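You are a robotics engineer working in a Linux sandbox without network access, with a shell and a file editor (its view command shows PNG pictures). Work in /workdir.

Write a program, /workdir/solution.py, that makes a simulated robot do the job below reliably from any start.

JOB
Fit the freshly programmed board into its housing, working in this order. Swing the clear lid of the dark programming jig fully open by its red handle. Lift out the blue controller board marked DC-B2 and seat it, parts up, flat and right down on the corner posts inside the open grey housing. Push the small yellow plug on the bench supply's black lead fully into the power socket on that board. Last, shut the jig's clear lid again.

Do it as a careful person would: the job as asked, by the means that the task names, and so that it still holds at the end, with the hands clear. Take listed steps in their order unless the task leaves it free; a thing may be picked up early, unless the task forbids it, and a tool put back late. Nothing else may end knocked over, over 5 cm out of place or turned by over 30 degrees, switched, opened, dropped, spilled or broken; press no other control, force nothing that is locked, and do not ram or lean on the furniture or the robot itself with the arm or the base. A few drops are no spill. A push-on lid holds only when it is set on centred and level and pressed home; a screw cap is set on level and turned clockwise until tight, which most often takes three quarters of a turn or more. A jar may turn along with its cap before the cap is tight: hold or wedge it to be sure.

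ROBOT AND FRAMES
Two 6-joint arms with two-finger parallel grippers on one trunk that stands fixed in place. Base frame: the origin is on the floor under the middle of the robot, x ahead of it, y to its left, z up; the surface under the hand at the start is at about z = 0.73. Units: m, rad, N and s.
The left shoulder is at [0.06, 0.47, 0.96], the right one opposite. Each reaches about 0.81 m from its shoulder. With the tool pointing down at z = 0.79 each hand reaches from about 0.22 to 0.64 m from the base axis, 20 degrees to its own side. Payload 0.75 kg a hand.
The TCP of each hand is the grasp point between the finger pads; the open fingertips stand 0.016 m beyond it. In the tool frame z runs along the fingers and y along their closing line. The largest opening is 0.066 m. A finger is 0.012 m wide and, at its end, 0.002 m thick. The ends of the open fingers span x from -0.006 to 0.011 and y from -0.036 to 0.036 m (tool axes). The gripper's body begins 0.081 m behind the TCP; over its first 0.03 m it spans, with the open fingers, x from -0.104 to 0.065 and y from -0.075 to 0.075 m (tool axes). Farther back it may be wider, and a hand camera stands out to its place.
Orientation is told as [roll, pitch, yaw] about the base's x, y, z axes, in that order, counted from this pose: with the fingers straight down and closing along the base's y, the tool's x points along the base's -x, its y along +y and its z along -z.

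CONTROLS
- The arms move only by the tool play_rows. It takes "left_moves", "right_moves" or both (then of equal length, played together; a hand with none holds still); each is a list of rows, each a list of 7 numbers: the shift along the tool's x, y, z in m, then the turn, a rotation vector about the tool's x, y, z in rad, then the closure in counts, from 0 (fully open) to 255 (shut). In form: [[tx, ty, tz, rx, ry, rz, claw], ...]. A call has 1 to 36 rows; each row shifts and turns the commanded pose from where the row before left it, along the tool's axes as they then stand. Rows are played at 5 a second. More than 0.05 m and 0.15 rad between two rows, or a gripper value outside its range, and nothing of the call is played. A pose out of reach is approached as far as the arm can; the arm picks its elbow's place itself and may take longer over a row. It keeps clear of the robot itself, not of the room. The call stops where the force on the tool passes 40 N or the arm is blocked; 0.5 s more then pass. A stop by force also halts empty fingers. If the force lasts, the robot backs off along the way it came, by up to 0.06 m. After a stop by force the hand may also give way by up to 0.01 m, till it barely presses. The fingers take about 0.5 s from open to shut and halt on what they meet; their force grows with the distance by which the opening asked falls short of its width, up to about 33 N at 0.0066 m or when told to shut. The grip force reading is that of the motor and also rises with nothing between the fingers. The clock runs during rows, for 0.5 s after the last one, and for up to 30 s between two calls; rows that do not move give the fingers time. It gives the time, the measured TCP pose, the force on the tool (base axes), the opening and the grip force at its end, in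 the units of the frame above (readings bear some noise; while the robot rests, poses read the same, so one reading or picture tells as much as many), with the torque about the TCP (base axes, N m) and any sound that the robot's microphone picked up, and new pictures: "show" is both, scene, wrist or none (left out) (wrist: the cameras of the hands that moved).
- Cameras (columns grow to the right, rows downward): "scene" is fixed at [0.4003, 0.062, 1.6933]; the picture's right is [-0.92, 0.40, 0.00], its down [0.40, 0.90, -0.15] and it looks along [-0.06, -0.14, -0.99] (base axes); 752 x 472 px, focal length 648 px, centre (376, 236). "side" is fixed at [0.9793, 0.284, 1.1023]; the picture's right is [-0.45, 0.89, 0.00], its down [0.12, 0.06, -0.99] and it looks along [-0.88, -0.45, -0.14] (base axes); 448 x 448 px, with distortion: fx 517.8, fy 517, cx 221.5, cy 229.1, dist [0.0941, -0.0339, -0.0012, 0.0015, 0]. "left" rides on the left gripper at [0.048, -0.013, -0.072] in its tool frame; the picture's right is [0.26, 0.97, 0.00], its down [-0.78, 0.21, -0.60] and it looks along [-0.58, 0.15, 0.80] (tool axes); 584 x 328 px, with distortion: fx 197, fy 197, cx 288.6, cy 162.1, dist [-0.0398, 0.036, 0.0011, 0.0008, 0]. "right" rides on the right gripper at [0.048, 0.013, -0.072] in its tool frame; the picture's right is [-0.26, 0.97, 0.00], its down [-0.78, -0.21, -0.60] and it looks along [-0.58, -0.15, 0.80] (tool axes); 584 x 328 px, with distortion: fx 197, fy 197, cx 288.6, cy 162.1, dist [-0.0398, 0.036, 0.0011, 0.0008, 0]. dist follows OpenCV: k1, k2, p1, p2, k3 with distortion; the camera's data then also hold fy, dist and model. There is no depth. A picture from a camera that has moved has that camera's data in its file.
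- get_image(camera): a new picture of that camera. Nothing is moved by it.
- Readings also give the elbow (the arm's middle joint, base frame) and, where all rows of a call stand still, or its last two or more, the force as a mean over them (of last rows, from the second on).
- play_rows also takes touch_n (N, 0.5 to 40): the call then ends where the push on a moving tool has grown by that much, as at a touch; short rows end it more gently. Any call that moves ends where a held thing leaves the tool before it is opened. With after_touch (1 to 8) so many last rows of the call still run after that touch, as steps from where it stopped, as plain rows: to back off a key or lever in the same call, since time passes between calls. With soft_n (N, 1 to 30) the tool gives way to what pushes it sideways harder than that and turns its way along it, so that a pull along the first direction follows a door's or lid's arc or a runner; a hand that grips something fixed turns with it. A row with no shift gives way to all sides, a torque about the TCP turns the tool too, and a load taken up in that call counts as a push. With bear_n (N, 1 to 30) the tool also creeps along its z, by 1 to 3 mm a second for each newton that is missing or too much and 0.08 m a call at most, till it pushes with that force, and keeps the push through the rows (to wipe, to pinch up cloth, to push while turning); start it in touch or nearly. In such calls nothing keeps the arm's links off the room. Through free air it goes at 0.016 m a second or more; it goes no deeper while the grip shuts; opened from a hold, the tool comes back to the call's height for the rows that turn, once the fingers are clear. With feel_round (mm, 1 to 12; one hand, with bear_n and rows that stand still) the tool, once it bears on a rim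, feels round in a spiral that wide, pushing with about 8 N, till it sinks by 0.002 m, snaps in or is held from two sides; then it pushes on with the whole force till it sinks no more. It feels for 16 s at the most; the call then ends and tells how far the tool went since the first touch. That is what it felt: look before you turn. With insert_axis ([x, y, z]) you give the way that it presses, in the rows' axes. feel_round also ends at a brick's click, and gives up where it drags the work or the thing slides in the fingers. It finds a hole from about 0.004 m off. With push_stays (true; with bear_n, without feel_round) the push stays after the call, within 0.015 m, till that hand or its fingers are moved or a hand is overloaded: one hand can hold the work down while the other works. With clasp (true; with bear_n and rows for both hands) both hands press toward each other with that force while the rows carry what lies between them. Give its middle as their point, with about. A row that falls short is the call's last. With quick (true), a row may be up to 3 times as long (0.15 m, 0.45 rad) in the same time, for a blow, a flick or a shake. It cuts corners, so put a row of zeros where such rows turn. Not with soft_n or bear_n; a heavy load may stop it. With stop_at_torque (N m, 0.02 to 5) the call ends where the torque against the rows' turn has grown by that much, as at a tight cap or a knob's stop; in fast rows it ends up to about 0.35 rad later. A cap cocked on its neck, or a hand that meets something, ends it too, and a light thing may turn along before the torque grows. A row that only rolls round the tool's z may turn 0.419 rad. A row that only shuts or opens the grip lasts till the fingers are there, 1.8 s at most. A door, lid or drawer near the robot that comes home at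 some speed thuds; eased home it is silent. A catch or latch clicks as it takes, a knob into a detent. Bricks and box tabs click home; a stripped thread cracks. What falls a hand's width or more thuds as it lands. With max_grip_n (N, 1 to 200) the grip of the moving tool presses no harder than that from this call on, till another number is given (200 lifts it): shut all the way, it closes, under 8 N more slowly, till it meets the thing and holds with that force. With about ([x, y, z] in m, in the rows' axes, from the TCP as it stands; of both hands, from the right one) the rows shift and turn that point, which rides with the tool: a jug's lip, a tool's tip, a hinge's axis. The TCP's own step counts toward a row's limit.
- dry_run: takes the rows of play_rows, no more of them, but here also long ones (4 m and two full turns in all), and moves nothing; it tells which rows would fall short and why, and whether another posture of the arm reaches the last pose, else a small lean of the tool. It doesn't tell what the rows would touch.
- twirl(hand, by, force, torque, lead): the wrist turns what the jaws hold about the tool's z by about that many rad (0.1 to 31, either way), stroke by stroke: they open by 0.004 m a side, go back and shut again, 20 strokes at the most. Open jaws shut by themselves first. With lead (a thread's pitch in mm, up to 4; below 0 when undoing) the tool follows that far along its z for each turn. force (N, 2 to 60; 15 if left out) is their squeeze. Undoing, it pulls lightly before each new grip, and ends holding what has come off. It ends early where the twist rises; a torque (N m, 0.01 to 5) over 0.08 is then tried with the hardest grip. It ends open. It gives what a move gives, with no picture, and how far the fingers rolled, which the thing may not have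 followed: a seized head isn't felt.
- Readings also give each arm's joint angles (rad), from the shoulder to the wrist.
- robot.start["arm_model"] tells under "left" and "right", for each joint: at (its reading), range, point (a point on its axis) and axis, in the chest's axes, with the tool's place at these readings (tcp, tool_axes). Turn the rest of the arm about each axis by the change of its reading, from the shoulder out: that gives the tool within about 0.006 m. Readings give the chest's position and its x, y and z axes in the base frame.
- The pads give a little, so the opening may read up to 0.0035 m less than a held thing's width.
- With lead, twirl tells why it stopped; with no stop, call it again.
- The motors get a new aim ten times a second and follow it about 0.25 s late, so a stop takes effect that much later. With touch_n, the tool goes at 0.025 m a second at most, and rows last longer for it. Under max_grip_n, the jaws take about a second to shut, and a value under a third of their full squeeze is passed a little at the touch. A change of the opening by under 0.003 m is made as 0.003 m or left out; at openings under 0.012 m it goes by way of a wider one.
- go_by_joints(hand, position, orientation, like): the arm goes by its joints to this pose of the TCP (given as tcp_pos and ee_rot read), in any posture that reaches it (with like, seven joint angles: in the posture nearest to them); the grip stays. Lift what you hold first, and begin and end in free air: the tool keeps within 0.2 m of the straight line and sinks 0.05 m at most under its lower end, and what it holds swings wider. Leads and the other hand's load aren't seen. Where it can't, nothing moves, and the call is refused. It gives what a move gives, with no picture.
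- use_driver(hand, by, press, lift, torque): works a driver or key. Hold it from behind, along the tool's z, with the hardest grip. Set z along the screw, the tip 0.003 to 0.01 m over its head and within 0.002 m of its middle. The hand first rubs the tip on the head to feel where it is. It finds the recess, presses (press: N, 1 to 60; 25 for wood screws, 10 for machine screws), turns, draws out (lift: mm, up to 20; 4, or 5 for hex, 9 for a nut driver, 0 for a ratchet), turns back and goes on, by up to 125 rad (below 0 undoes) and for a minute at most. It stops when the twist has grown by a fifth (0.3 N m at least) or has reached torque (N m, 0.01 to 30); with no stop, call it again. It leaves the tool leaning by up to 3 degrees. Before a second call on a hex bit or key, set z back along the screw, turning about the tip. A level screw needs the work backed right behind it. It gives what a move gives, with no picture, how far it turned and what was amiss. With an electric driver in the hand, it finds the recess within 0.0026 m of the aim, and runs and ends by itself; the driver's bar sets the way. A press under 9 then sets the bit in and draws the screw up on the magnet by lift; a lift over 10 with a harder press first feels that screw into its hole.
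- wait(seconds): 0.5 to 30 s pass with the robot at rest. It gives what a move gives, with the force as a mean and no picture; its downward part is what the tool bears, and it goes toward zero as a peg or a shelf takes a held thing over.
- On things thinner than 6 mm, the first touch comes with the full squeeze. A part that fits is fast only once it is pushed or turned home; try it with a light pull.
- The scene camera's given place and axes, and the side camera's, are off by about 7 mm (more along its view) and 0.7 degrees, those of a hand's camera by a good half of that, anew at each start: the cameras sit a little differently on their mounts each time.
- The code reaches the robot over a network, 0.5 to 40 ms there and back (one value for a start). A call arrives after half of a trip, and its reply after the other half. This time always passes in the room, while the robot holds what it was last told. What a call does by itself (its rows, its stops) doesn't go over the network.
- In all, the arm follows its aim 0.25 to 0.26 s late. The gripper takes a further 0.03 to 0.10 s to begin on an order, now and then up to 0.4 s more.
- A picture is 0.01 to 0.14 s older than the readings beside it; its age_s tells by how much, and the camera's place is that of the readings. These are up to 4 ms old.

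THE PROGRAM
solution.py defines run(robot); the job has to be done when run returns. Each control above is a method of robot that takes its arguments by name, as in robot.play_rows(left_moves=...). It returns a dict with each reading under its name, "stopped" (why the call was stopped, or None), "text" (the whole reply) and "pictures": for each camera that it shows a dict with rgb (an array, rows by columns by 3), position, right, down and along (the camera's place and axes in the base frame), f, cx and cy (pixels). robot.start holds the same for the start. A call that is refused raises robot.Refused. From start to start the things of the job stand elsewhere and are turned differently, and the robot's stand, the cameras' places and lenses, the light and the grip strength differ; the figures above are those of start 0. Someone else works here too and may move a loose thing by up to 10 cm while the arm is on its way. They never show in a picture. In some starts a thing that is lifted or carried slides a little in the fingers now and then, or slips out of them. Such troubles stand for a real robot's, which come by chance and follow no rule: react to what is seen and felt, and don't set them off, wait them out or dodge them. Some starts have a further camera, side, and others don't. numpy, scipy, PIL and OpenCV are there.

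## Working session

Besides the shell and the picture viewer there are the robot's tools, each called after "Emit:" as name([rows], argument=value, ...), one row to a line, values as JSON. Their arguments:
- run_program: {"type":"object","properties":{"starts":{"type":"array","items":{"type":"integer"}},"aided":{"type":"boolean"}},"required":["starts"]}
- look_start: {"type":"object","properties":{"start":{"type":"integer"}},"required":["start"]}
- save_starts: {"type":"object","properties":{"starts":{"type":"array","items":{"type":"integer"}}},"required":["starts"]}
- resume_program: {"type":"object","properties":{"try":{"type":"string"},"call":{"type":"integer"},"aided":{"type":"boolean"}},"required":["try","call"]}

Start 0 reads:
clock: 0.0
left_tcp_pos: [0.2772, 0.0863, 1.0859]
left_ee_rot: [0.011, 0.005, 0.0]
left_wrist_force: [0.6, -0.3, 0.8]
left_torque: [0.0, 0.0, -0.01]
left_width: 0.0659
left_grip_force: 0.1
left_joint angles: [1.056, 0.314, 0.0, 1.059, 0.0, 1.78, 1.054]
left_elbow: [0.1339, 0.34, 1.227]
right_tcp_pos: [0.2605, -0.1272, 1.0867]
right_ee_rot: [-0.009, 0.005, 0.002]
right_wrist_force: [0.0, 0.5, 0.0]
right_torque: [-0.05, 0.0, 0.01]
right_width: 0.0659
right_grip_force: 0.1
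right_joint angles: [1.042, 0.141, 0.0, 1.302, 0.002, 1.707, 1.04]
right_elbow: [0.1109, -0.382, 1.2491]
chest position: [-0.0001, -0.0, 0.9599]
chest axes: [[1.0, 0.0002, 0.0], [-0.0002, 1.0, 0.0], [0.0, 0.0, 1.0]]
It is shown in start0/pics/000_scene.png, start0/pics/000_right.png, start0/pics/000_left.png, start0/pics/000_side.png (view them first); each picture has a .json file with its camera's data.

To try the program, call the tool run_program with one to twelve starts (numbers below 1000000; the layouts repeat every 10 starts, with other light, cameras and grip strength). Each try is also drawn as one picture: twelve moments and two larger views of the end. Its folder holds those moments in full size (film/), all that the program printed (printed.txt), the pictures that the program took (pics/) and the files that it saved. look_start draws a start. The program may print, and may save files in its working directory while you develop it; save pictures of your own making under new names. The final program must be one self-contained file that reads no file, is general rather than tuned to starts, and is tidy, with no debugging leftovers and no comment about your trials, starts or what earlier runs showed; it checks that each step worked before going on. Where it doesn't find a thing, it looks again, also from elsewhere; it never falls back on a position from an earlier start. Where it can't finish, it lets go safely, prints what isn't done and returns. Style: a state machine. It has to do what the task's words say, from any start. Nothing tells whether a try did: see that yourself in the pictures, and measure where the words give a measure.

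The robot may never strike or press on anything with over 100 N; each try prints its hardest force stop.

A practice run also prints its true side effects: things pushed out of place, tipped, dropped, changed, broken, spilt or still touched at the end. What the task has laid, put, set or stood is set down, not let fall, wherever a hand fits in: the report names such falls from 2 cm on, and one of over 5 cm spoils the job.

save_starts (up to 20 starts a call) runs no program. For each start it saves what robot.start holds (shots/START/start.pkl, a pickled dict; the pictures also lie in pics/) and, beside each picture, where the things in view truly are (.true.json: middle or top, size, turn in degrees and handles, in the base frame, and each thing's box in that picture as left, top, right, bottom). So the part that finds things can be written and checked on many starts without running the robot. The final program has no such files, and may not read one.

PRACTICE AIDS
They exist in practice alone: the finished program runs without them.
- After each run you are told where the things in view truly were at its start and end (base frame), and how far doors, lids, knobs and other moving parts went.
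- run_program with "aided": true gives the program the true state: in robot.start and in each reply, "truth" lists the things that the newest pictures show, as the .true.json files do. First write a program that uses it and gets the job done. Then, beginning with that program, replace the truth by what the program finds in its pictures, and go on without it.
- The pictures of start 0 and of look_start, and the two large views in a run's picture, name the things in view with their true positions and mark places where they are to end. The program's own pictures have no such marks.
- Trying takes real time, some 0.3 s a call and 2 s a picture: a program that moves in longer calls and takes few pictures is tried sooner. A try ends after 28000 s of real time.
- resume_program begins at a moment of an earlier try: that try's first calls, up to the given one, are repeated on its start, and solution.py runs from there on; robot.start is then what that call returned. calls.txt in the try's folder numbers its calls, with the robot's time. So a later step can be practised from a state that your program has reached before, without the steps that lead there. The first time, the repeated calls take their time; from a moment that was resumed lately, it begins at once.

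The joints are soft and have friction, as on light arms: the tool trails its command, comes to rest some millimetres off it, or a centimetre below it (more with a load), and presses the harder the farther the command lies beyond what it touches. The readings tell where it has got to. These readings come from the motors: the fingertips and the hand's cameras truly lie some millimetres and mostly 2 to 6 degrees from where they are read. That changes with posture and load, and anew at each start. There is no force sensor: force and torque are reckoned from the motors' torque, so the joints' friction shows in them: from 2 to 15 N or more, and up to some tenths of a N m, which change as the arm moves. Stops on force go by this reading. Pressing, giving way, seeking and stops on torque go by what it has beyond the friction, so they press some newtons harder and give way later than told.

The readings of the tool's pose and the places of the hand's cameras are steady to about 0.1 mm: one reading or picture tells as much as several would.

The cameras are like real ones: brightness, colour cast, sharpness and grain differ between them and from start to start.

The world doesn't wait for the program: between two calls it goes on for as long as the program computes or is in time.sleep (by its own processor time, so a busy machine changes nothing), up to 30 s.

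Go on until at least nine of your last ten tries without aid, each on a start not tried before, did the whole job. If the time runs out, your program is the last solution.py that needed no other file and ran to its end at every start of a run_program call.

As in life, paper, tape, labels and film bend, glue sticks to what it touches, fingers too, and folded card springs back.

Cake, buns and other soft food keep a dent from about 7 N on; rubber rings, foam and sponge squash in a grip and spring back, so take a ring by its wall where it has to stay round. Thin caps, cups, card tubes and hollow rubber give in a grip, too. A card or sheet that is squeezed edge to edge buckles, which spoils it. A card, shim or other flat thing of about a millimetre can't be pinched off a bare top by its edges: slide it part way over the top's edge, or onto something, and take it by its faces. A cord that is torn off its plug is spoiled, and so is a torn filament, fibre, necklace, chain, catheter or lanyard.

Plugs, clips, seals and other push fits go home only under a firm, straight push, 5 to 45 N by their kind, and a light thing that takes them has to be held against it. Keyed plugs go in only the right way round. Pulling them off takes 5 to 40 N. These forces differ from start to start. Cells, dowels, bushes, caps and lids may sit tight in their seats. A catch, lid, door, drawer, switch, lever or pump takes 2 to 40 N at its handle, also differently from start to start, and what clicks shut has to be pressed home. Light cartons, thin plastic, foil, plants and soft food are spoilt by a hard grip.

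```bash
cd /workdir; ls -laR . | head -50; cat start0/pics/*.json; nproc; free -g; python3 -c "import cv2, scipy, numpy; print(cv2.__version__, scipy.__version__, numpy.__version__)"; pip list 2>/dev/null
```

```text
.:
total 16
drwxr-xr-x  4 agent agent 4096 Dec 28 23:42 .
drwxr-xr-x 22 root  root  4096 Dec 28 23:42 ..
drwxr-xr-x  2 agent agent 4096 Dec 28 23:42 pics
drwxr-xr-x  3 agent agent 4096 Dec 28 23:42 start0

./pics:
total 8
drwxr-xr-x 2 agent agent 4096 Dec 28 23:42 .
drwxr-xr-x 4 agent agent 4096 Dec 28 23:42 ..

./start0:
total 12
drwxr-xr-x 3 agent agent 4096 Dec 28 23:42 .
drwxr-xr-x 4 agent agent 4096 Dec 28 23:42 ..
drwxr-xr-x 2 agent agent 4096 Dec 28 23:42 pics

./start0/pics:
total 1488
drwxr-xr-x 2 agent agent   4096 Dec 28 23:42 .
drwxr-xr-x 3 agent agent   4096 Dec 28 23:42 ..
-rw-r--r-- 1 agent agent    275 Jan  1  1970 000_left.json
-rw-r--r-- 1 agent agent 311491 Jan  1  1970 000_left.png
-rw-r--r-- 1 agent agent    277 Jan  1  1970 000_right.json
-rw-r--r-- 1 agent agent 299250 Jan  1  1970 000_right.png
-rw-r--r-- 1 agent agent    195 Jan  1  1970 000_scene.json
-rw-r--r-- 1 agent agent 572229 Jan  1  1970 000_scene.png
-rw-r--r-- 1 agent agent    276 Jan  1  1970 000_side.json
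-rw-r--r-- 1 agent agent 303178 Jan  1  1970 000_side.png
{"position": [0.2294, 0.0741, 1.1579], "right": [-0.2565, 0.9665, 0.0122], "down": [0.7795, 0.1995, 0.5938], "along": [0.5714, 0.1618, -0.8046], "f": 197.0, "cx": 288.6, "cy": 162.1, "fy": 197.0, "dist": [-0.0398, 0.036, 0.0011, 0.0008, 0], "model": "radial", "age_s": 0.103}{"position": [0.2124, -0.1143, 1.159], "right": [0.2548, 0.9669, -0.0103], "down": [0.7799, -0.1992, 0.5933], "along": [0.5717, -0.1591, -0.8049], "f": 197.0, "cx": 288.6, "cy": 162.1, "fy": 197.0, "dist": [-0.0398, 0.036, 0.0011, 0.0008, 0], "model": "radial", "age_s": 0.117}{"position": [0.4003, 0.062, 1.6933], "right": [-0.9151, 0.4032, 0.0], "down": [0.3987, 0.9049, -0.1487], "along": [-0.06, -0.1361, -0.9889], "f": 648.4, "cx": 376.0, "cy": 236.0, "age_s": 0.098}{"position": [0.9793, 0.284, 1.1023], "right": [-0.4528, 0.8916, 0.0], "down": [0.1242, 0.0631, -0.9902], "along": [-0.8829, -0.4484, -0.1393], "f": 517.8, "cx": 221.5, "cy": 229.1, "fy": 517.0, "dist": [0.0941, -0.0339, -0.0012, 0.0015, 0], "model": "radial", "age_s": 0.104}2
               total        used        free      shared  buff/cache   available
Mem:               3           0           3           0           0           3
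Swap:              0           0           0
4.12.0 1.16.1 2.3.5
```

View /workdir/start0/pics/000_scene.png

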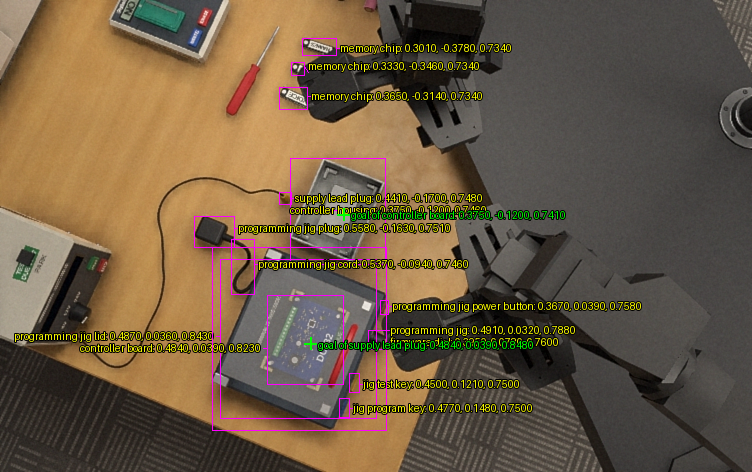

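View /workdir/start0/pics/000_right.png

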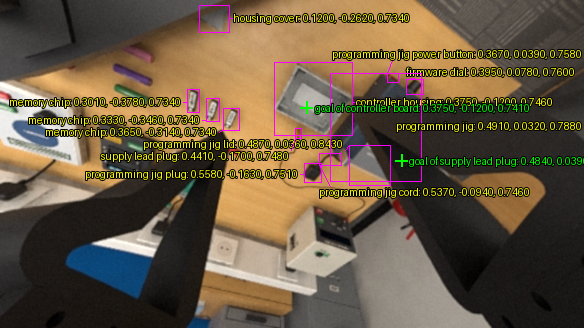

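View /workdir/start0/pics/000_left.png

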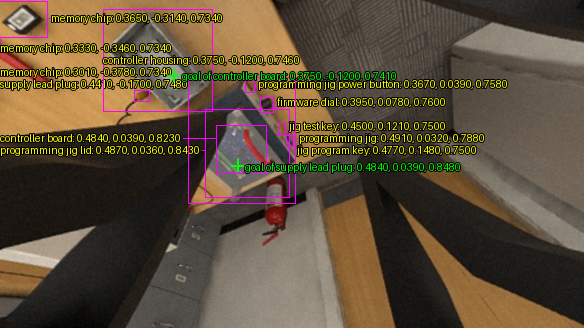

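View /workdir/start0/pics/000_side.png

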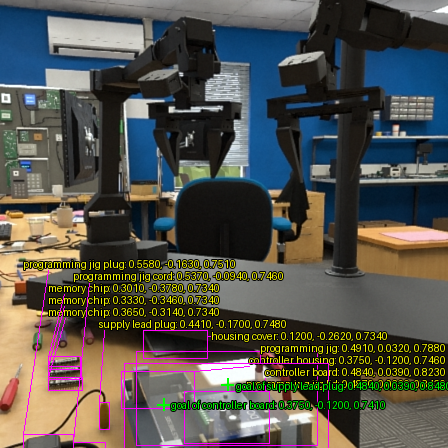

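Emit:
save_starts(starts=[0,1,2,3,4,5,6,7,8,9,10,11,12,13,14,15,16,17,18,19])

```text
shots/0: start.pkl, pics/000_scene.true.json, pics/000_right.true.json, pics/000_left.true.json, pics/000_side.true.json
shots/1: start.pkl, pics/000_scene.true.json, pics/000_right.true.json, pics/000_left.true.json, pics/000_side.true.json
shots/2: start.pkl, pics/000_scene.true.json, pics/000_right.true.json, pics/000_left.true.json, pics/000_side.true.json
shots/3: start.pkl, pics/000_scene.true.json, pics/000_right.true.json, pics/000_left.true.json, pics/000_side.true.json
shots/4: start.pkl, pics/000_scene.true.json, pics/000_right.true.json, pics/000_left.true.json, pics/000_side.true.json
shots/5: start.pkl, pics/000_scene.true.json, pics/000_right.true.json, pics/000_left.true.json, pics/000_side.true.json
shots/6: start.pkl, pics/000_scene.true.json, pics/000_right.true.json, pics/000_left.true.json, pics/000_side.true.json
shots/7: start.pkl, pics/000_scene.true.json, pics/000_right.true.json, pics/000_left.true.json, pics/000_side.true.json
shots/8: start.pkl, pics/000_scene.true.json, pics/000_right.true.json, pics/000_left.true.json, pics/000_side.true.json
shots/9: start.pkl, pics/000_scene.true.json, pics/000_right.true.json, pics/000_left.true.json, pics/000_side.true.json
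shots/10: start.pkl, pics/000_scene.true.json, pics/000_right.true.json, pics/000_left.true.json, pics/000_side.true.json
shots/11: start.pkl, pics/000_scene.true.json, pics/000_right.true.json, pics/000_left.true.json, pics/000_side.true.json
shots/12: start.pkl, pics/000_scene.true.json, pics/000_right.true.json, pics/000_left.true.json, pics/000_side.true.json
shots/13: start.pkl, pics/000_scene.true.json, pics/000_right.true.json, pics/000_left.true.json, pics/000_side.true.json
shots/14: start.pkl, pics/000_scene.true.json, pics/000_right.true.json, pics/000_left.true.json, pics/000_side.true.json
shots/15: start.pkl, pics/000_scene.true.json, pics/000_right.true.json, pics/000_left.true.json, pics/000_side.true.json
shots/16: start.pkl, pics/000_scene.true.json, pics/000_right.true.json, pics/000_left.true.json, pics/000_side.true.json
shots/17: start.pkl, pics/000_scene.true.json, pics/000_right.true.json, pics/000_left.true.json, pics/000_side.true.json
shots/18: start.pkl, pics/000_scene.true.json, pics/000_right.true.json, pics/000_left.true.json, pics/000_side.true.json
shots/19: start.pkl, pics/000_scene.true.json, pics/000_right.true.json, pics/000_left.true.json, pics/000_side.true.json
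```

```bash
cd /workdir; ls shots/0 shots/0/pics; cat shots/0/pics/000_scene.true.json; python3 -c "
import pickle
d=pickle.load(open('shots/0/start.pkl','rb'))
for k,v in d.items():
    if k=='pictures':
        for c,p in v.items(): print(c,{a:(b.shape if a=='rgb' else b) for a,b in p.items()})
    else: print(k,repr(v))
"
```

```text
shots/0:
pics
start.pkl

shots/0/pics:
000_left.json
000_left.png
000_left.true.json
000_right.json
000_right.png
000_right.true.json
000_scene.json
000_scene.png
000_scene.true.json
000_side.json
000_side.png
000_side.true.json
{"time_s": 0.0, "things": [{"name": "programming jig lid", "centre": [0.487, 0.036, 0.843], "handles": [[0.445, 0.079, 0.873]], "moves": "turns", "axis": [0.71, 0.71, 0.0], "pivot": [0.541, -0.018, 0.842], "now": -0.0, "shut_open": [0.0, 95.0], "box": [220, 259, 376, 418]}, {"name": "controller board", "centre": [0.484, 0.039, 0.823], "size": [0.1, 0.07, 0.013], "yaw": -135.0, "tilt": 0, "foot_top_z": [0.817, 0.83], "box": [267, 295, 343, 384]}, {"name": "controller housing", "top": [0.375, -0.12, 0.741], "size": [0.104, 0.074], "yaw": -135.0}, {"name": "supply lead plug", "centre": [0.441, -0.17, 0.748], "size": [0.014, 0.013, 0.036], "yaw": -67.0, "tilt": 0, "foot_top_z": [0.73, 0.766], "box": [279, 192, 291, 204]}, {"name": "programming jig power button", "centre": [0.367, 0.039, 0.758], "handles": [[0.365, 0.041, 0.758]], "moves": "slides", "axis": [0.71, -0.71, 0.0], "now": -0.0, "shut_open": [0.0, 0.002], "box": [380, 300, 388, 314]}, {"name": "firmware dial", "centre": [0.395, 0.078, 0.76], "handles": [[0.391, 0.082, 0.76]], "moves": "turns", "axis": [0.71, -0.71, 0.0], "pivot": [0.403, 0.071, 0.76], "now": 0.0, "shut_open": [0.0, 90.0], "box": [368, 330, 386, 349]}, {"name": "controller housing", "centre":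 [0.375, -0.12, 0.746], "size": [0.13, 0.1, 0.032], "yaw": -135.0, "tilt": 0, "foot_top_z": [0.73, 0.762], "box": [290, 158, 385, 264]}, {"name": "jig test key", "centre": [0.45, 0.121, 0.75], "handles": [[0.448, 0.123, 0.75]], "moves": "slides", "axis": [0.71, -0.71, 0.0], "now": -0.0, "shut_open": [0.0, 0.002], "box": [349, 373, 359, 392]}, {"name": "programming jig", "centre": [0.491, 0.032, 0.788], "size": [0.2, 0.18, 0.117], "yaw": -135.0, "tilt": 0, "foot_top_z": [0.73, 0.847], "box": [212, 247, 386, 430]}, {"name": "jig program key", "centre": [0.477, 0.148, 0.75], "handles": [[0.475, 0.15, 0.75]], "moves": "slides", "axis": [0.71, -0.71, 0.0], "now": -0.0, "shut_open": [0.0, 0.002], "box": [339, 398, 349, 417]}, {"name": "housing cover", "centre": [0.12, -0.262, 0.734], "size": [0.134, 0.104, 0.008], "yaw": -135.0, "tilt": 0, "foot_top_z": [0.73, 0.738]}, {"name": "memory chip", "centre": [0.365, -0.314, 0.734], "size": [0.016, 0.052, 0.009], "yaw": -138.0, "tilt": 0, "foot_top_z": [0.73, 0.739], "box": [279, 87, 307, 109]}, {"name": "memory chip", "centre": [0.333, -0.346, 0.734], "size": [0.016, 0.052, 0.009], "yaw": -135.0, "tilt": 0, "foot_top_z": [0.73, 0.739], "box": [291, 62, 304, 75]}, {"name": "memory chip", "centre": [0.301, -0.378, 0.734], "size": [0.016, 0.052, 0.009], "yaw": -132.0, "tilt": 0, "foot_top_z": [0.73, 0.739], "box": [302, 38, 336, 55]}, {"name": "programming jig cord", "centre": [0.537, -0.094, 0.746], "corners": [[0.537, -0.141, 0.762], [0.555, -0.065, 0.739], [0.52, -0.068, 0.744], [0.537, -0.141, 0.762]], "top_z": 0.763, "box": [231, 239, 254, 294]}, {"name": "programming jig plug", "centre": [0.558, -0.163, 0.751], "size": [0.036, 0.04, 0.043], "yaw": -135.0, "tilt": 1, "foot_top_z": [0.73, 0.773], "box": [194, 216, 234, 247]}]}stopped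 None
text 'clock: 0.0\nleft_tcp_pos: [0.2772, 0.0863, 1.0859]\nleft_ee_rot: [0.011, 0.005, 0.0]\nleft_wrist_force: [0.6, -0.3, 0.8]\nleft_torque: [0.0, 0.0, -0.01]\nleft_width: 0.0659\nleft_grip_force: 0.1\nleft_joint angles: [1.056, 0.314, 0.0, 1.059, 0.0, 1.78, 1.054]\nleft_elbow: [0.1339, 0.34, 1.227]\nright_tcp_pos: [0.2605, -0.1272, 1.0867]\nright_ee_rot: [-0.009, 0.005, 0.002]\nright_wrist_force: [0.0, 0.5, 0.0]\nright_torque: [-0.05, 0.0, 0.01]\nright_width: 0.0659\nright_grip_force: 0.1\nright_joint angles: [1.042, 0.141, 0.0, 1.302, 0.002, 1.707, 1.04]\nright_elbow: [0.1109, -0.382, 1.2491]\nchest position: [-0.0001, -0.0, 0.9599]\nchest axes: [[1.0, 0.0002, 0.0], [-0.0002, 1.0, 0.0], [0.0, 0.0, 1.0]]'
clock 0.0
left_tcp_pos [0.2772, 0.0863, 1.0859]
left_ee_rot [0.011, 0.005, 0.0]
left_wrist_force [0.6, -0.3, 0.8]
left_torque [0.0, 0.0, -0.01]
left_width 0.0659
left_grip_force 0.1
left_joint angles [1.056, 0.314, 0.0, 1.059, 0.0, 1.78, 1.054]
left_elbow [0.1339, 0.34, 1.227]
right_tcp_pos [0.2605, -0.1272, 1.0867]
right_ee_rot [-0.009, 0.005, 0.002]
right_wrist_force [0.0, 0.5, 0.0]
right_torque [-0.05, 0.0, 0.01]
right_width 0.0659
right_grip_force 0.1
right_joint angles [1.042, 0.141, 0.0, 1.302, 0.002, 1.707, 1.04]
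right_elbow [0.1109, -0.382, 1.2491]
chest position [-0.0001, -0.0, 0.9599]
chest axes [[1.0, 0.0002, 0.0], [-0.0002, 1.0, 0.0], [0.0, 0.0, 1.0]]
scene {'position': array([0.4003, 0.062 , 1.6933]), 'right': array([-0.9151,  0.4032,  0.    ]), 'down': array([ 0.3987,  0.9049, -0.1487]), 'along': array([-0.06  , -0.1361, -0.9889]), 'f': 648.4, 'cx': 376.0, 'cy': 236.0, 'age_s': 0.098, 'rgb': (472, 752, 3)}
right {'position': array([ 0.2124, -0.1143,  1.159 ]), 'right': array([ 0.2548,  0.9669, -0.0103]), 'down': array([ 0.7799, -0.1992,  0.5933]), 'along': array([ 0.5717, -0.1591, -0.8049]), 'f': 197.0, 'cx': 288.6, 'cy': 162.1, 'fy': 197.0, 'dist': array([-0.0398,  0.036 ,  0.0011,  0.0008,  0.    ]), 'model': 'radial', 'age_s': 0.117, 'rgb': (328, 584, 3)}
left {'position': array([0.2294, 0.0741, 1.1579]), 'right': array([-0.2565,  0.9665,  0.0122]), 'down': array([0.7795, 0.1995, 0.5938]), 'along': array([ 0.5714,  0.1618, -0.8046]), 'f': 197.0, 'cx': 288.6, 'cy': 162.1, 'fy': 197.0, 'dist': array([-0.0398,  0.036 ,  0.0011,  0.0008,  0.    ]), 'model': 'radial', 'age_s': 0.103, 'rgb': (328, 584, 3)}
side {'position': array([0.9793, 0.284 , 1.1023]), 'right': array([-0.4528,  0.8916,  0.    ]), 'down': array([ 0.1242,  0.0631, -0.9902]), 'along': array([-0.8829, -0.4484, -0.1393]), 'f': 517.8, 'cx': 221.5, 'cy': 229.1, 'fy': 517.0, 'dist': array([ 0.0941, -0.0339, -0.0012,  0.0015,  0.    ]), 'model': 'radial', 'age_s': 0.104, 'rgb': (448, 448, 3)}
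arm_model {'left': {'at': [1.05558, 0.31416, 0.0, 1.05976, 0.0, 1.78058, 1.0547], 'range': [[-3.05433, 3.05433], [-1.81514, 1.22173], [0.0, 0.0], [0.03491, 3.10669], [-3.05433, 3.05433], [-1.8326, 2.19911], [-3.05433, 3.05433]], 'point': [[0.06, 0.47, -0.048], [0.06, 0.47, 0.0], [0.06, 0.47, 0.0], [0.1336, 0.34, 0.2669], [0.2302, 0.1694, 0.306], [0.2785, 0.084, 0.3256], [0.2779, 0.0852, 0.2209]], 'axis': [[0.0, 0.0, -1.0], [0.8702, 0.4927, 0.0], [0.0, 0.0, 0.0], [0.8702, 0.4927, 0.0], [-0.4832, 0.8534, -0.1956], [0.8702, 0.4927, 0.0], [0.0063, -0.0112, 0.9999]], 'slides': [False, False, False, False, False, False, False], 'tcp': [0.2774, 0.0863, 0.1259], 'tool_axes': [[-1.0, 0.0001, 0.0055], [0.0002, 0.9999, 0.0112], [-0.0055, 0.0112, -0.9999]]}, 'right': {'at': [1.04109, 0.14207, 0.0, 1.30236, 0.00157, 1.70763, 1.03969], 'range': [[-3.05433, 3.05433], [-1.81514, 1.22173], [0.0, 0.0], [0.03491, 3.10669], [-3.05433, 3.05433], [-1.8326, 2.19911], [-3.05433, 3.05433]], 'point': [[0.06, -0.47, -0.0481], [0.06, -0.47, 0.0], [0.06, -0.47, 0.0], [0.1112, -0.3825, 0.2886], [0.2115, -0.2113, 0.3138], [0.2616, -0.1257, 0.3264], [0.2609, -0.1265, 0.2216]], 'axis': [[0.0, 0.0, 1.0], [-0.863, 0.5053, 0.0], [0.0, 0.0, 0.0], [-0.863, 0.5053, 0.0], [0.5012, 0.8561, 0.126], [-0.8631, 0.5051, 0.0016], [-0.0066, -0.0082, -0.9999]], 'slides': [False, False, False, False, False, False, False], 'tcp': [0.2604, -0.1273, 0.1266], 'tool_axes': [[-1.0, -0.0008, 0.0059], [-0.0008, 1.0, -0.0082], [-0.0058, -0.0082, -1.0]]}}
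```

```bash
cd /workdir; mkdir -p dev view; cat > dev/summ.py <<'E'
import json,glob,pickle
for s in range(20):
    d=pickle.load(open(f'shots/{s}/start.pkl','rb'))
    T={}
    for f in glob.glob(f'shots/{s}/pics/*.true.json'):
        for t in json.load(open(f))['things']:
            T[t['name']+('_top' if 'top' in t else '')+str(t.get('centre'))*(t['name']=='memory chip')]=t
    print('---',s,list(d['pictures']),d['left_tcp_pos'],d['right_tcp_pos'], d['pictures']['scene']['position'], d['pictures']['scene']['f'],d['chest position'])
    for k,t in T.items():
        if 'key' in k or 'memory' in k or 'dial' in k or 'button' in k: continue
        print('  ',k,{a:b for a,b in t.items() if a not in('name','box','corners','moves')})
E
python3 dev/summ.py | head -130
python3 -c "
from PIL import Image
for j in range(3):
    W=Image.new('RGB',(752*2,472*2))
    for i in range(4):
        if j*4+i<20: W.paste(Image.open(f'shots/{j*4+i}/pics/000_scene.png'),((i%2)*752,(i//2)*472))
    W.save(f'view/sc{j}.png')
"
```

```text
--- 0 ['scene', 'right', 'left', 'side'] [0.2772, 0.0863, 1.0859] [0.2605, -0.1272, 1.0867] [0.4003 0.062  1.6933] 648.4 [-0.0001, -0.0, 0.9599]
   programming jig lid {'centre': [0.487, 0.036, 0.843], 'handles': [[0.445, 0.079, 0.873]], 'axis': [0.71, 0.71, 0.0], 'pivot': [0.541, -0.018, 0.842], 'now': -0.0, 'shut_open': [0.0, 95.0]}
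   controller board {'centre': [0.484, 0.039, 0.823], 'size': [0.1, 0.07, 0.013], 'yaw': -135.0, 'tilt': 0, 'foot_top_z': [0.817, 0.83]}
   controller housing_top {'top': [0.375, -0.12, 0.741], 'size': [0.104, 0.074], 'yaw': -135.0}
   supply lead plug {'centre': [0.441, -0.17, 0.748], 'size': [0.014, 0.013, 0.036], 'yaw': -67.0, 'tilt': 0, 'foot_top_z': [0.73, 0.766]}
   controller housing {'centre': [0.375, -0.12, 0.746], 'size': [0.13, 0.1, 0.032], 'yaw': -135.0, 'tilt': 0, 'foot_top_z': [0.73, 0.762]}
   programming jig {'centre': [0.491, 0.032, 0.788], 'size': [0.2, 0.18, 0.117], 'yaw': -135.0, 'tilt': 0, 'foot_top_z': [0.73, 0.847]}
   housing cover {'centre': [0.12, -0.262, 0.734], 'size': [0.134, 0.104, 0.008], 'yaw': -135.0, 'tilt': 0, 'foot_top_z': [0.73, 0.738]}
   programming jig cord {'centre': [0.537, -0.094, 0.746], 'top_z': 0.763}
   programming jig plug {'centre': [0.558, -0.163, 0.751], 'size': [0.036, 0.04, 0.043], 'yaw': -135.0, 'tilt': 1, 'foot_top_z': [0.73, 0.773]}
--- 1 ['scene', 'right', 'left', 'side'] [0.2665, 0.115, 1.0863] [0.27, -0.1075, 1.119] [0.5227 0.0812 1.6978] 648.4 [-0.0001, -0.0001, 0.9601]
   programming jig lid {'centre': [0.522, 0.072, 0.843], 'handles': [[0.48, 0.114, 0.873]], 'axis': [0.71, 0.71, 0.0], 'pivot': [0.576, 0.018, 0.842], 'now': -0.0, 'shut_open': [0.0, 95.0]}
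   controller board {'centre': [0.52, 0.074, 0.823], 'size': [0.1, 0.07, 0.013], 'yaw': -135.0, 'tilt': 0, 'foot_top_z': [0.817, 0.83]}
   controller housing_top {'top': [0.41, -0.085, 0.741], 'size': [0.104, 0.074], 'yaw': -135.0}
   supply lead plug {'centre': [0.443, -0.199, 0.748], 'size': [0.014, 0.013, 0.036], 'yaw': 125.0, 'tilt': 0, 'foot_top_z': [0.73, 0.766]}
   controller housing {'centre': [0.41, -0.085, 0.746], 'size': [0.13, 0.1, 0.032], 'yaw': -135.0, 'tilt': 0, 'foot_top_z': [0.73, 0.762]}
   programming jig {'centre': [0.527, 0.067, 0.788], 'size': [0.2, 0.18, 0.117], 'yaw': -135.0, 'tilt': 0, 'foot_top_z': [0.73, 0.847]}
   housing cover {'centre': [0.156, -0.226, 0.734], 'size': [0.134, 0.104, 0.008], 'yaw': -135.0, 'tilt': 0, 'foot_top_z': [0.73, 0.738]}
--- 2 ['scene', 'right', 'left', 'side'] [0.2672, 0.1136, 1.0866] [0.2678, -0.1115, 1.1264] [0.5338 0.1225 1.6877] 648.4 [-0.0, -0.0001, 0.9603]
   programming jig lid {'centre': [0.522, 0.072, 0.843], 'handles': [[0.48, 0.114, 0.873]], 'axis': [0.71, 0.71, 0.0], 'pivot': [0.576, 0.018, 0.842], 'now': -0.0, 'shut_open': [0.0, 95.0]}
   controller board {'centre': [0.52, 0.074, 0.823], 'size': [0.1, 0.07, 0.013], 'yaw': -135.0, 'tilt': 0, 'foot_top_z': [0.817, 0.83]}
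   controller housing_top {'top': [0.41, -0.085, 0.741], 'size': [0.104, 0.074], 'yaw': -135.0}
   supply lead plug {'centre': [0.542, -0.17, 0.748], 'size': [0.014, 0.013, 0.036], 'yaw': -1.0, 'tilt': 0, 'foot_top_z': [0.73, 0.766]}
   programming jig {'centre': [0.527, 0.067, 0.788], 'size': [0.2, 0.18, 0.117], 'yaw': -135.0, 'tilt': 0, 'foot_top_z': [0.73, 0.847]}
   controller housing {'centre': [0.41, -0.085, 0.746], 'size': [0.13, 0.1, 0.032], 'yaw': -135.0, 'tilt': 0, 'foot_top_z': [0.73, 0.762]}
   housing cover {'centre': [0.156, -0.226, 0.734], 'size': [0.134, 0.104, 0.008], 'yaw': -135.0, 'tilt': 0, 'foot_top_z': [0.73, 0.738]}
--- 3 ['scene', 'right', 'left', 'side'] [0.2774, 0.0867, 1.0862] [0.2902, -0.2035, 1.1475] [0.3035 0.0639 1.7191] 648.4 [0.0001, 0.0001, 0.9599]
   programming jig lid {'centre': [0.452, 0.001, 0.843], 'handles': [[0.409, 0.043, 0.873]], 'axis': [0.71, 0.71, 0.0], 'pivot': [0.506, -0.053, 0.842], 'now': -0.0, 'shut_open': [0.0, 95.0]}
   controller board {'centre': [0.449, 0.004, 0.823], 'size': [0.1, 0.07, 0.013], 'yaw': -135.0, 'tilt': 0, 'foot_top_z': [0.817, 0.83]}
   controller housing_top {'top': [0.339, -0.156, 0.741], 'size': [0.104, 0.074], 'yaw': -135.0}
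   supply lead plug {'centre': [0.44, -0.271, 0.748], 'size': [0.014, 0.013, 0.036], 'yaw': -122.0, 'tilt': 0, 'foot_top_z': [0.73, 0.766]}
   programming jig {'centre': [0.456, -0.004, 0.788], 'size': [0.2, 0.18, 0.117], 'yaw': -135.0, 'tilt': 0, 'foot_top_z': [0.73, 0.847]}
   controller housing {'centre': [0.339, -0.156, 0.746], 'size': [0.13, 0.1, 0.032], 'yaw': -135.0, 'tilt': 0, 'foot_top_z': [0.73, 0.762]}
--- 4 ['scene', 'right', 'left', 'side'] [0.2795, 0.0792, 1.0856] [0.3084, -0.1744, 1.0866] [ 0.3996 -0.1078  1.7485] 624.5 [-0.0001, -0.0002, 0.9599]
   programming jig lid {'centre': [0.487, 0.036, 0.843], 'handles': [[0.445, 0.078, 0.873]], 'axis': [0.71, 0.71, 0.0], 'pivot': [0.541, -0.018, 0.842], 'now': -0.0, 'shut_open': [0.0, 95.0]}
   controller board {'centre': [0.484, 0.039, 0.823], 'size': [0.1, 0.07, 0.013], 'yaw': -135.0, 'tilt': 0, 'foot_top_z': [0.817, 0.83]}
   controller housing_top {'top': [0.375, -0.12, 0.741], 'size': [0.104, 0.074], 'yaw': -135.0}
   supply lead plug {'centre': [0.433, -0.291, 0.748], 'size': [0.014, 0.013, 0.036], 'yaw': -3.0, 'tilt': 0, 'foot_top_z': [0.73, 0.766]}
   jig spring pins {'centre': [0.484, 0.039, 0.813], 'axis': [0.0, 0.0, -1.0], 'now': 0.0012, 'shut_open': [0.0, 0.001]}
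   controller housing {'centre': [0.375, -0.12, 0.746], 'size': [0.13, 0.1, 0.032], 'yaw': -135.0, 'tilt': 0, 'foot_top_z': [0.73, 0.762]}
   programming jig {'centre': [0.491, 0.032, 0.788], 'size': [0.2, 0.18, 0.117], 'yaw': -135.0, 'tilt': 0, 'foot_top_z': [0.73, 0.847]}
   housing cover {'centre': [0.12, -0.262, 0.734], 'size': [0.134, 0.104, 0.008], 'yaw': -135.0, 'tilt': 0, 'foot_top_z': [0.73, 0.738]}
   programming jig plug {'centre': [0.558, -0.163, 0.751], 'size': [0.036, 0.04, 0.043], 'yaw': -135.0, 'tilt': 1, 'foot_top_z': [0.73, 0.773]}
   terminal screwdriver {'centre': [0.409, -0.381, 0.738], 'size': [0.16, 0.018, 0.018], 'yaw': -140.0, 'tilt': 23, 'foot_top_z': [0.727, 0.75]}
--- 5 ['scene', 'right', 'left', 'side'] [0.3165, 0.16, 1.0864] [0.2748, -0.0934, 1.0859] [ 0.6557 -0.0628  1.7029] 561.5 [-0.0003, -0.0, 0.9598]
   programming jig lid {'centre': [0.522, 0.072, 0.843], 'handles': [[0.48, 0.114, 0.873]], 'axis': [0.71, 0.71, 0.0], 'pivot': [0.576, 0.018, 0.842], 'now': -0.0, 'shut_open': [0.0, 95.0]}
   controller board {'centre': [0.52, 0.074, 0.823], 'size': [0.1, 0.07, 0.013], 'yaw': -135.0, 'tilt': 0, 'foot_top_z': [0.817, 0.83]}
   controller housing_top {'top': [0.41, -0.085, 0.741], 'size': [0.104, 0.074], 'yaw': -135.0}
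   supply lead plug {'centre': [0.624, -0.174, 0.748], 'size': [0.014, 0.013, 0.036], 'yaw': 128.0, 'tilt': 0, 'foot_top_z': [0.73, 0.766]}
   controller housing {'centre': [0.41, -0.085, 0.746], 'size': [0.13, 0.1, 0.032], 'yaw': -135.0, 'tilt': 0, 'foot_top_z': [0.73, 0.762]}
   programming jig {'centre': [0.527, 0.067, 0.788], 'size': [0.2, 0.18, 0.117], 'yaw': -135.0, 'tilt': 0, 'foot_top_z': [0.73, 0.847]}
   housing cover {'centre': [0.156, -0.226, 0.734], 'size': [0.134, 0.104, 0.008], 'yaw': -135.0, 'tilt': 0, 'foot_top_z': [0.73, 0.738]}
--- 6 ['scene', 'right', 'left', 'side'] [0.3367, 0.7083, 1.0768] [0.2646, -0.1192, 1.0868] [0.5957 0.3028 1.9357] 623.3 [0.0, 0.0001, 0.96]
   programming jig lid {'centre': [0.558, 0.036, 0.843], 'handles': [[0.515, 0.078, 0.873]], 'axis': [0.71, 0.71, 0.0], 'pivot': [0.612, -0.018, 0.842], 'now': -0.0, 'shut_open': [0.0, 95.0]}
   controller board {'centre': [0.555, 0.039, 0.823], 'size': [0.1, 0.07, 0.013], 'yaw': -135.0, 'tilt': 0, 'foot_top_z': [0.817, 0.83]}
   controller housing_top {'top': [0.445, -0.12, 0.741], 'size': [0.104, 0.074], 'yaw': -135.0}
   supply lead plug {'centre': [0.558, -0.238, 0.748], 'size': [0.014, 0.013, 0.036], 'yaw': -11.0, 'tilt': 0, 'foot_top_z': [0.73, 0.766]}
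   housing cover {'centre': [0.191, -0.262, 0.734], 'size': [0.134, 0.104, 0.008], 'yaw': -135.0, 'tilt': 0, 'foot_top_z': [0.73, 0.738]}
   controller housing {'centre': [0.445, -0.12, 0.746], 'size': [0.13, 0.1, 0.032], 'yaw': -135.0, 'tilt': 0, 'foot_top_z': [0.73, 0.762]}
--- 7 ['scene', 'right', 'left', 'side'] [0.314, 0.1646, 1.0862] [0.3123, -0.168, 1.1067] [ 0.6653 -0.0863  1.7392] 648.4 [0.0001, 0.0, 0.9601]
   programming jig lid {'centre': [0.522, 0.072, 0.843], 'handles': [[0.48, 0.114, 0.873]], 'axis': [0.71, 0.71, 0.0], 'pivot': [0.576, 0.018, 0.842], 'now': -0.0, 'shut_open': [0.0, 95.0]}
   controller board {'centre': [0.52, 0.074, 0.823], 'size': [0.1, 0.07, 0.013], 'yaw': -135.0, 'tilt': 0, 'foot_top_z': [0.817, 0.83]}
   controller housing_top {'top': [0.41, -0.085, 0.741], 'size': [0.104, 0.074], 'yaw': -135.0}
   supply lead plug {'centre': [0.548, -0.312, 0.748], 'size': [0.014, 0.013, 0.036], 'yaw': -66.0, 'tilt': 0, 'foot_top_z': [0.73, 0.766]}
   programming jig {'centre': [0.527, 0.067, 0.788], 'size': [0.2, 0.18, 0.117], 'yaw': -135.0, 'tilt': 0, 'foot_top_z': [0.73, 0.847]}
   controller housing {'centre': [0.41, -0.085, 0.746], 'size': [0.13, 0.1, 0.032], 'yaw': -135.0, 'tilt': 0, 'foot_top_z': [0.73, 0.762]}
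   housing cover {'centre': [0.156, -0.226, 0.734], 'size': [0.134, 0.104, 0.008], 'yaw': -135.0, 'tilt': 0, 'foot_top_z': [0.73, 0.738]}
   terminal screwdriver {'centre': [0.444, -0.345, 0.738], 'size': [0.16, 0.018, 0.018], 'yaw': -140.0, 'tilt': 23, 'foot_top_z': [0.727, 0.75]}
   lithium cell {'centre': [0.219, -0.393, 0.739], 'size': [0.064, 0.018, 0.018], 'yaw': -131.0, 'tilt': 15, 'foot_top_z': [0.728, 0.75]}
--- 8 ['scene', 'right', 'left', 'side'] [0.2786, 0.0813, 1.0852] [0.268, -0.1109, 1.0864] [ 0.3929 -0.2864  1.6846] 648.4 [0.0001, 0.0001, 0.96]
   programming jig lid {'centre': [0.487, 0.036, 0.843], 'handles': [[0.445, 0.078, 0.873]], 'axis': [0.71, 0.71, 0.0], 'pivot': [0.541, -0.018, 0.842], 'now': -0.0, 'shut_open': [0.0, 95.0]}
   controller board {'centre': [0.484, 0.039, 0.823], 'size': [0.1, 0.07, 0.013], 'yaw': -135.0, 'tilt': 0, 'foot_top_z': [0.817, 0.83]}
   controller housing_top {'top': [0.375, -0.12, 0.741], 'size': [0.104, 0.074], 'yaw': -135.0}
   supply lead plug {'centre': [0.417, -0.246, 0.748], 'size': [0.014, 0.013, 0.036], 'yaw': -105.0, 'tilt': 0, 'foot_top_z': [0.73, 0.766]}
   controller housing {'centre': [0.375, -0.12, 0.746], 'size': [0.13, 0.1, 0.032], 'yaw': -135.0, 'tilt': 0, 'foot_top_z': [0.73, 0.762]}
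   programming jig {'centre': [0.491, 0.032, 0.788], 'size': [0.2, 0.18, 0.117], 'yaw': -135.0, 'tilt': 0, 'foot_top_z': [0.73, 0.847]}
   housing cover {'centre': [0.12, -0.262, 0.734], 'size': [0.134, 0.104, 0.008], 'yaw': -135.0, 'tilt': 0, 'foot_top_z': [0.73, 0.738]}
   programming jig cord {'centre': [0.536, -0.094, 0.745], 'top_z': 0.763}
   programming jig plug {'centre': [0.558, -0.163, 0.751], 'size': [0.036, 0.04, 0.043], 'yaw': -135.0, 'tilt': 0, 'foot_top_z': [0.73, 0.773]}
--- 9 ['scene', 'right', 'left', 'side'] [0.2727, 0.0997, 1.0862] [0.278, -0.0825, 1.0851] [0.4672 0.1916 1.7072] 648.4 [0.0, -0.0002, 0.9601]
   programming jig lid {'centre': [0.522, 0.072, 0.843], 'handles': [[0.48, 0.114, 0.873]], 'axis': [0.71, 0.71, 0.0], 'pivot': [0.576, 0.018, 0.842], 'now': -0.0, 'shut_open': [0.0, 95.0]}
   controller board {'centre': [0.52, 0.074, 0.823], 'size': [0.1, 0.07, 0.013], 'yaw': -135.0, 'tilt': 0, 'foot_top_z': [0.817, 0.83]}
   controller housing_top {'top': [0.41, -0.085, 0.741], 'size': [0.104, 0.074], 'yaw': -135.0}
   supply lead plug {'centre': [0.412, -0.236, 0.748], 'size': [0.014, 0.013, 0.036], 'yaw': -61.0, 'tilt': 0, 'foot_top_z': [0.73, 0.766]}
   jig spring pins {'centre': [0.52, 0.074, 0.813], 'axis': [0.0, 0.0, -1.0], 'now': 0.0012, 'shut_open': [0.0, 0.001]}
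   controller housing {'centre': [0.41, -0.085, 0.746], 'size': [0.13, 0.1, 0.032], 'yaw': -135.0, 'tilt': 0, 'foot_top_z': [0.73, 0.762]}
   housing cover {'centre': [0.156, -0.226, 0.734], 'size': [0.134, 0.104, 0.008], 'yaw': -135.0, 'tilt': 0, 'foot_top_z': [0.73, 0.738]}
   programming jig {'centre': [0.527, 0.067, 0.788], 'size': [0.2, 0.18, 0.117], 'yaw': -135.0, 'tilt': 0, 'foot_top_z': [0.73, 0.847]}
--- 10 ['scene', 'right', 'left', 'side'] [0.274, 0.0965, 1.0858] [0.2727, -0.0992, 1.0861] [ 0.6288 -0.2106  1.9949] 648.4 [-0.0001, -0.0001, 0.9599]
   programming jig lid {'centre': [0.487, 0.036, 0.843], 'handles': [[0.445, 0.079, 0.873]], 'axis': [0.71, 0.71, 0.0], 'pivot': [0.541, -0.018, 0.842], 'now': -0.0, 'shut_open': [0.0, 95.0]}
   controller board {'centre': [0.484, 0.039, 0.823], 'size': [0.1, 0.07, 0.013], 'yaw': -135.0, 'tilt': 0, 'foot_top_z': [0.817, 0.83]}
   controller housing_top {'top': [0.375, -0.12, 0.741], 'size': [0.104, 0.074], 'yaw': -135.0}
   supply lead plug {'centre': [0.441, -0.17, 0.748], 'size': [0.014, 0.013, 0.036], 'yaw': -67.0, 'tilt': 0, 'foot_top_z': [0.73, 0.766]}
   controller housing {'centre': [0.375, -0.12, 0.746], 'size': [0.13, 0.1, 0.032], 'yaw': -135.0, 'tilt': 0, 'foot_top_z': [0.73, 0.762]}
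   programming jig {'centre': [0.491, 0.032, 0.788], 'size': [0.2, 0.18, 0.117], 'yaw': -135.0, 'tilt': 0, 'foot_top_z': [0.73, 0.847]}
   housing cover {'centre': [0.12, -0.262, 0.734], 'size': [0.134, 0.104, 0.008], 'yaw': -135.0, 'tilt': 0, 'foot_top_z': [0.73, 0.738]}
   programming jig cord {'centre': [0.537, -0.094, 0.746], 'top_z': 0.763}
   programming jig plug {'centre': [0.558, -0.163, 0.751], 'size': [0.036, 0.04, 0.043], 'yaw': -135.0, 'tilt': 1, 'foot_top_z': [0.73, 0.773]}
--- 11 ['scene', 'right', 'left', 'side'] [0.2701, 0.1074, 1.0861] [0.2778, -0.0849, 1.0854] [ 0.3125 -0.2012  1.6888] 648.4 [-0.0, -0.0001, 0.9598]
   programming jig lid {'centre': [0.522, 0.072, 0.843], 'handles': [[0.48, 0.114, 0.873]], 'axis': [0.71, 0.71, 0.0], 'pivot': [0.576, 0.018, 0.842], 'now': -0.0, 'shut_open': [0.0, 95.0]}
   controller board {'centre': [0.52, 0.074, 0.823], 'size': [0.1, 0.07, 0.013], 'yaw': -135.0, 'tilt': 0, 'foot_top_z': [0.817, 0.83]}
   controller housing_top {'top': [0.41, -0.085, 0.741], 'size': [0.104, 0.074], 'yaw': -135.0}
   supply lead plug {'centre': [0.443, -0.199, 0.748], 'size': [0.014, 0.013, 0.036], 'yaw': 125.0, 'tilt': 0, 'foot_top_z': [0.73, 0.766]}
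   controller housing {'centre': [0.41, -0.085, 0.746], 'size': [0.13, 0.1, 0.032], 'yaw': -135.0, 'tilt': 0, 'foot_top_z': [0.73, 0.762]}
   housing cover {'centre': [0.156, -0.226, 0.734], 'size': [0.134, 0.104, 0.008], 'yaw': -135.0, 'tilt': 0, 'foot_top_z': [0.73, 0.738]}
   programming jig {'centre': [0.527, 0.067, 0.788], 'size': [0.2, 0.18, 0.117], 'yaw': -135.0, 'tilt': 0, 'foot_top_z': [0.73, 0.847]}
--- 12 ['scene', 'right', 'left', 'side'] [0.3062, 0.1794, 1.1218] [0.2782, -0.0811, 1.0855] [ 0.5751 -0.2169  1.6648] 549.5 [0.0001, -0.0001, 0.96]
   programming jig lid {'centre': [0.522, 0.072, 0.843], 'handles': [[0.48, 0.114, 0.873]], 'axis': [0.71, 0.71, 0.0], 'pivot': [0.576, 0.018, 0.842], 'now': -0.0, 'shut_open': [0.0, 95.0]}
   controller board {'centre': [0.52, 0.074, 0.823], 'size': [0.1, 0.07, 0.013], 'yaw': -135.0, 'tilt': 0, 'foot_top_z': [0.817, 0.83]}
   controller housing_top {'top': [0.41, -0.085, 0.741], 'size': [0.104, 0.074], 'yaw': -135.0}
   supply lead plug {'centre': [0.542, -0.17, 0.748], 'size': [0.014, 0.013, 0.036], 'yaw': -1.0, 'tilt': 0, 'foot_top_z': [0.73, 0.766]}
   controller housing {'centre': [0.41, -0.085, 0.746], 'size': [0.13, 0.1, 0.032], 'yaw': -135.0, 'tilt': 0, 'foot_top_z': [0.73, 0.762]}
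   housing cover {'centre': [0.156, -0.226, 0.734], 'size': [0.134, 0.104, 0.008], 'yaw': -135.0, 'tilt': 0, 'foot_top_z': [0.73, 0.738]}
   programming jig {'centre': [0.527, 0.067, 0.788], 'size': [0.2, 0.18, 0.117], 'yaw': -135.0, 'tilt': 0, 'foot_top_z': [0.73, 0.847]}
--- 13 ['scene', 'right', 'left', 'side'] [0.2828, 0.0668, 1.0857] [0.2618, -0.1259, 1.0857] [ 0.5149 -0.1788  2.061 ] 648.4 [-0.0002, -0.0002, 0.96]
   programming jig lid {'centre': [0.452, 0.001, 0.843], 'handles': [[0.409, 0.043, 0.873]], 'axis': [0.71, 0.71, 0.0], 'pivot': [0.506, -0.053, 0.842], 'now': -0.0, 'shut_open': [0.0, 95.0]}
   controller board {'centre': [0.449, 0.004, 0.823], 'size': [0.1, 0.07, 0.013], 'yaw': -135.0, 'tilt': 0, 'foot_top_z': [0.817, 0.83]}
   controller housing_top {'top': [0.339, -0.155, 0.741], 'size': [0.104, 0.074], 'yaw': -135.0}
   supply lead plug {'centre': [0.44, -0.271, 0.748], 'size': [0.014, 0.013, 0.036], 'yaw': -122.0, 'tilt': 0, 'foot_top_z': [0.73, 0.766]}
   controller housing {'centre': [0.339, -0.155, 0.746], 'size': [0.13, 0.1, 0.032], 'yaw': -135.0, 'tilt': 0, 'foot_top_z': [0.73, 0.762]}
   programming jig {'centre': [0.456, -0.003, 0.788], 'size': [0.2, 0.18, 0.117], 'yaw': -135.0, 'tilt': 0, 'foot_top_z': [0.73, 0.847]}
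   programming jig cord {'centre': [0.501, -0.129, 0.746], 'top_z': 0.763}
   programming jig plug {'centre': [0.523, -0.198, 0.751], 'size': [0.036, 0.04, 0.043], 'yaw': -135.0, 'tilt': 1, 'foot_top_z': [0.73, 0.773]}
--- 14 ['scene', 'right', 'left', 'side'] [0.3412, 0.7026, 1.0719] [0.31, -0.1713, 1.0864] [0.6329 0.2913 1.9067] 648.4 [-0.0001, -0.0, 0.9599]
   programming jig lid {'centre': [0.487, 0.036, 0.843], 'handles': [[0.445, 0.078, 0.873]], 'axis': [0.71, 0.71, 0.0], 'pivot': [0.541, -0.018, 0.842], 'now': -0.0, 'shut_open': [0.0, 95.0]}
   controller board {'centre': [0.484, 0.039, 0.823], 'size': [0.1, 0.07, 0.013], 'yaw': -135.0, 'tilt': 0, 'foot_top_z': [0.817, 0.83]}
   controller housing_top {'top': [0.375, -0.12, 0.741], 'size': [0.104, 0.074], 'yaw': -135.0}
   supply lead plug {'centre': [0.433, -0.291, 0.748], 'size': [0.014, 0.013, 0.036], 'yaw': -3.0, 'tilt': 0, 'foot_top_z': [0.73, 0.766]}
   controller housing {'centre': [0.375, -0.12, 0.746], 'size': [0.13, 0.1, 0.032], 'yaw': -135.0, 'tilt': 0, 'foot_top_z': [0.73, 0.762]}
   housing cover {'centre': [0.12, -0.262, 0.734], 'size': [0.134, 0.104, 0.008], 'yaw': -135.0, 'tilt': 0, 'foot_top_z': [0.73, 0.738]}
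```

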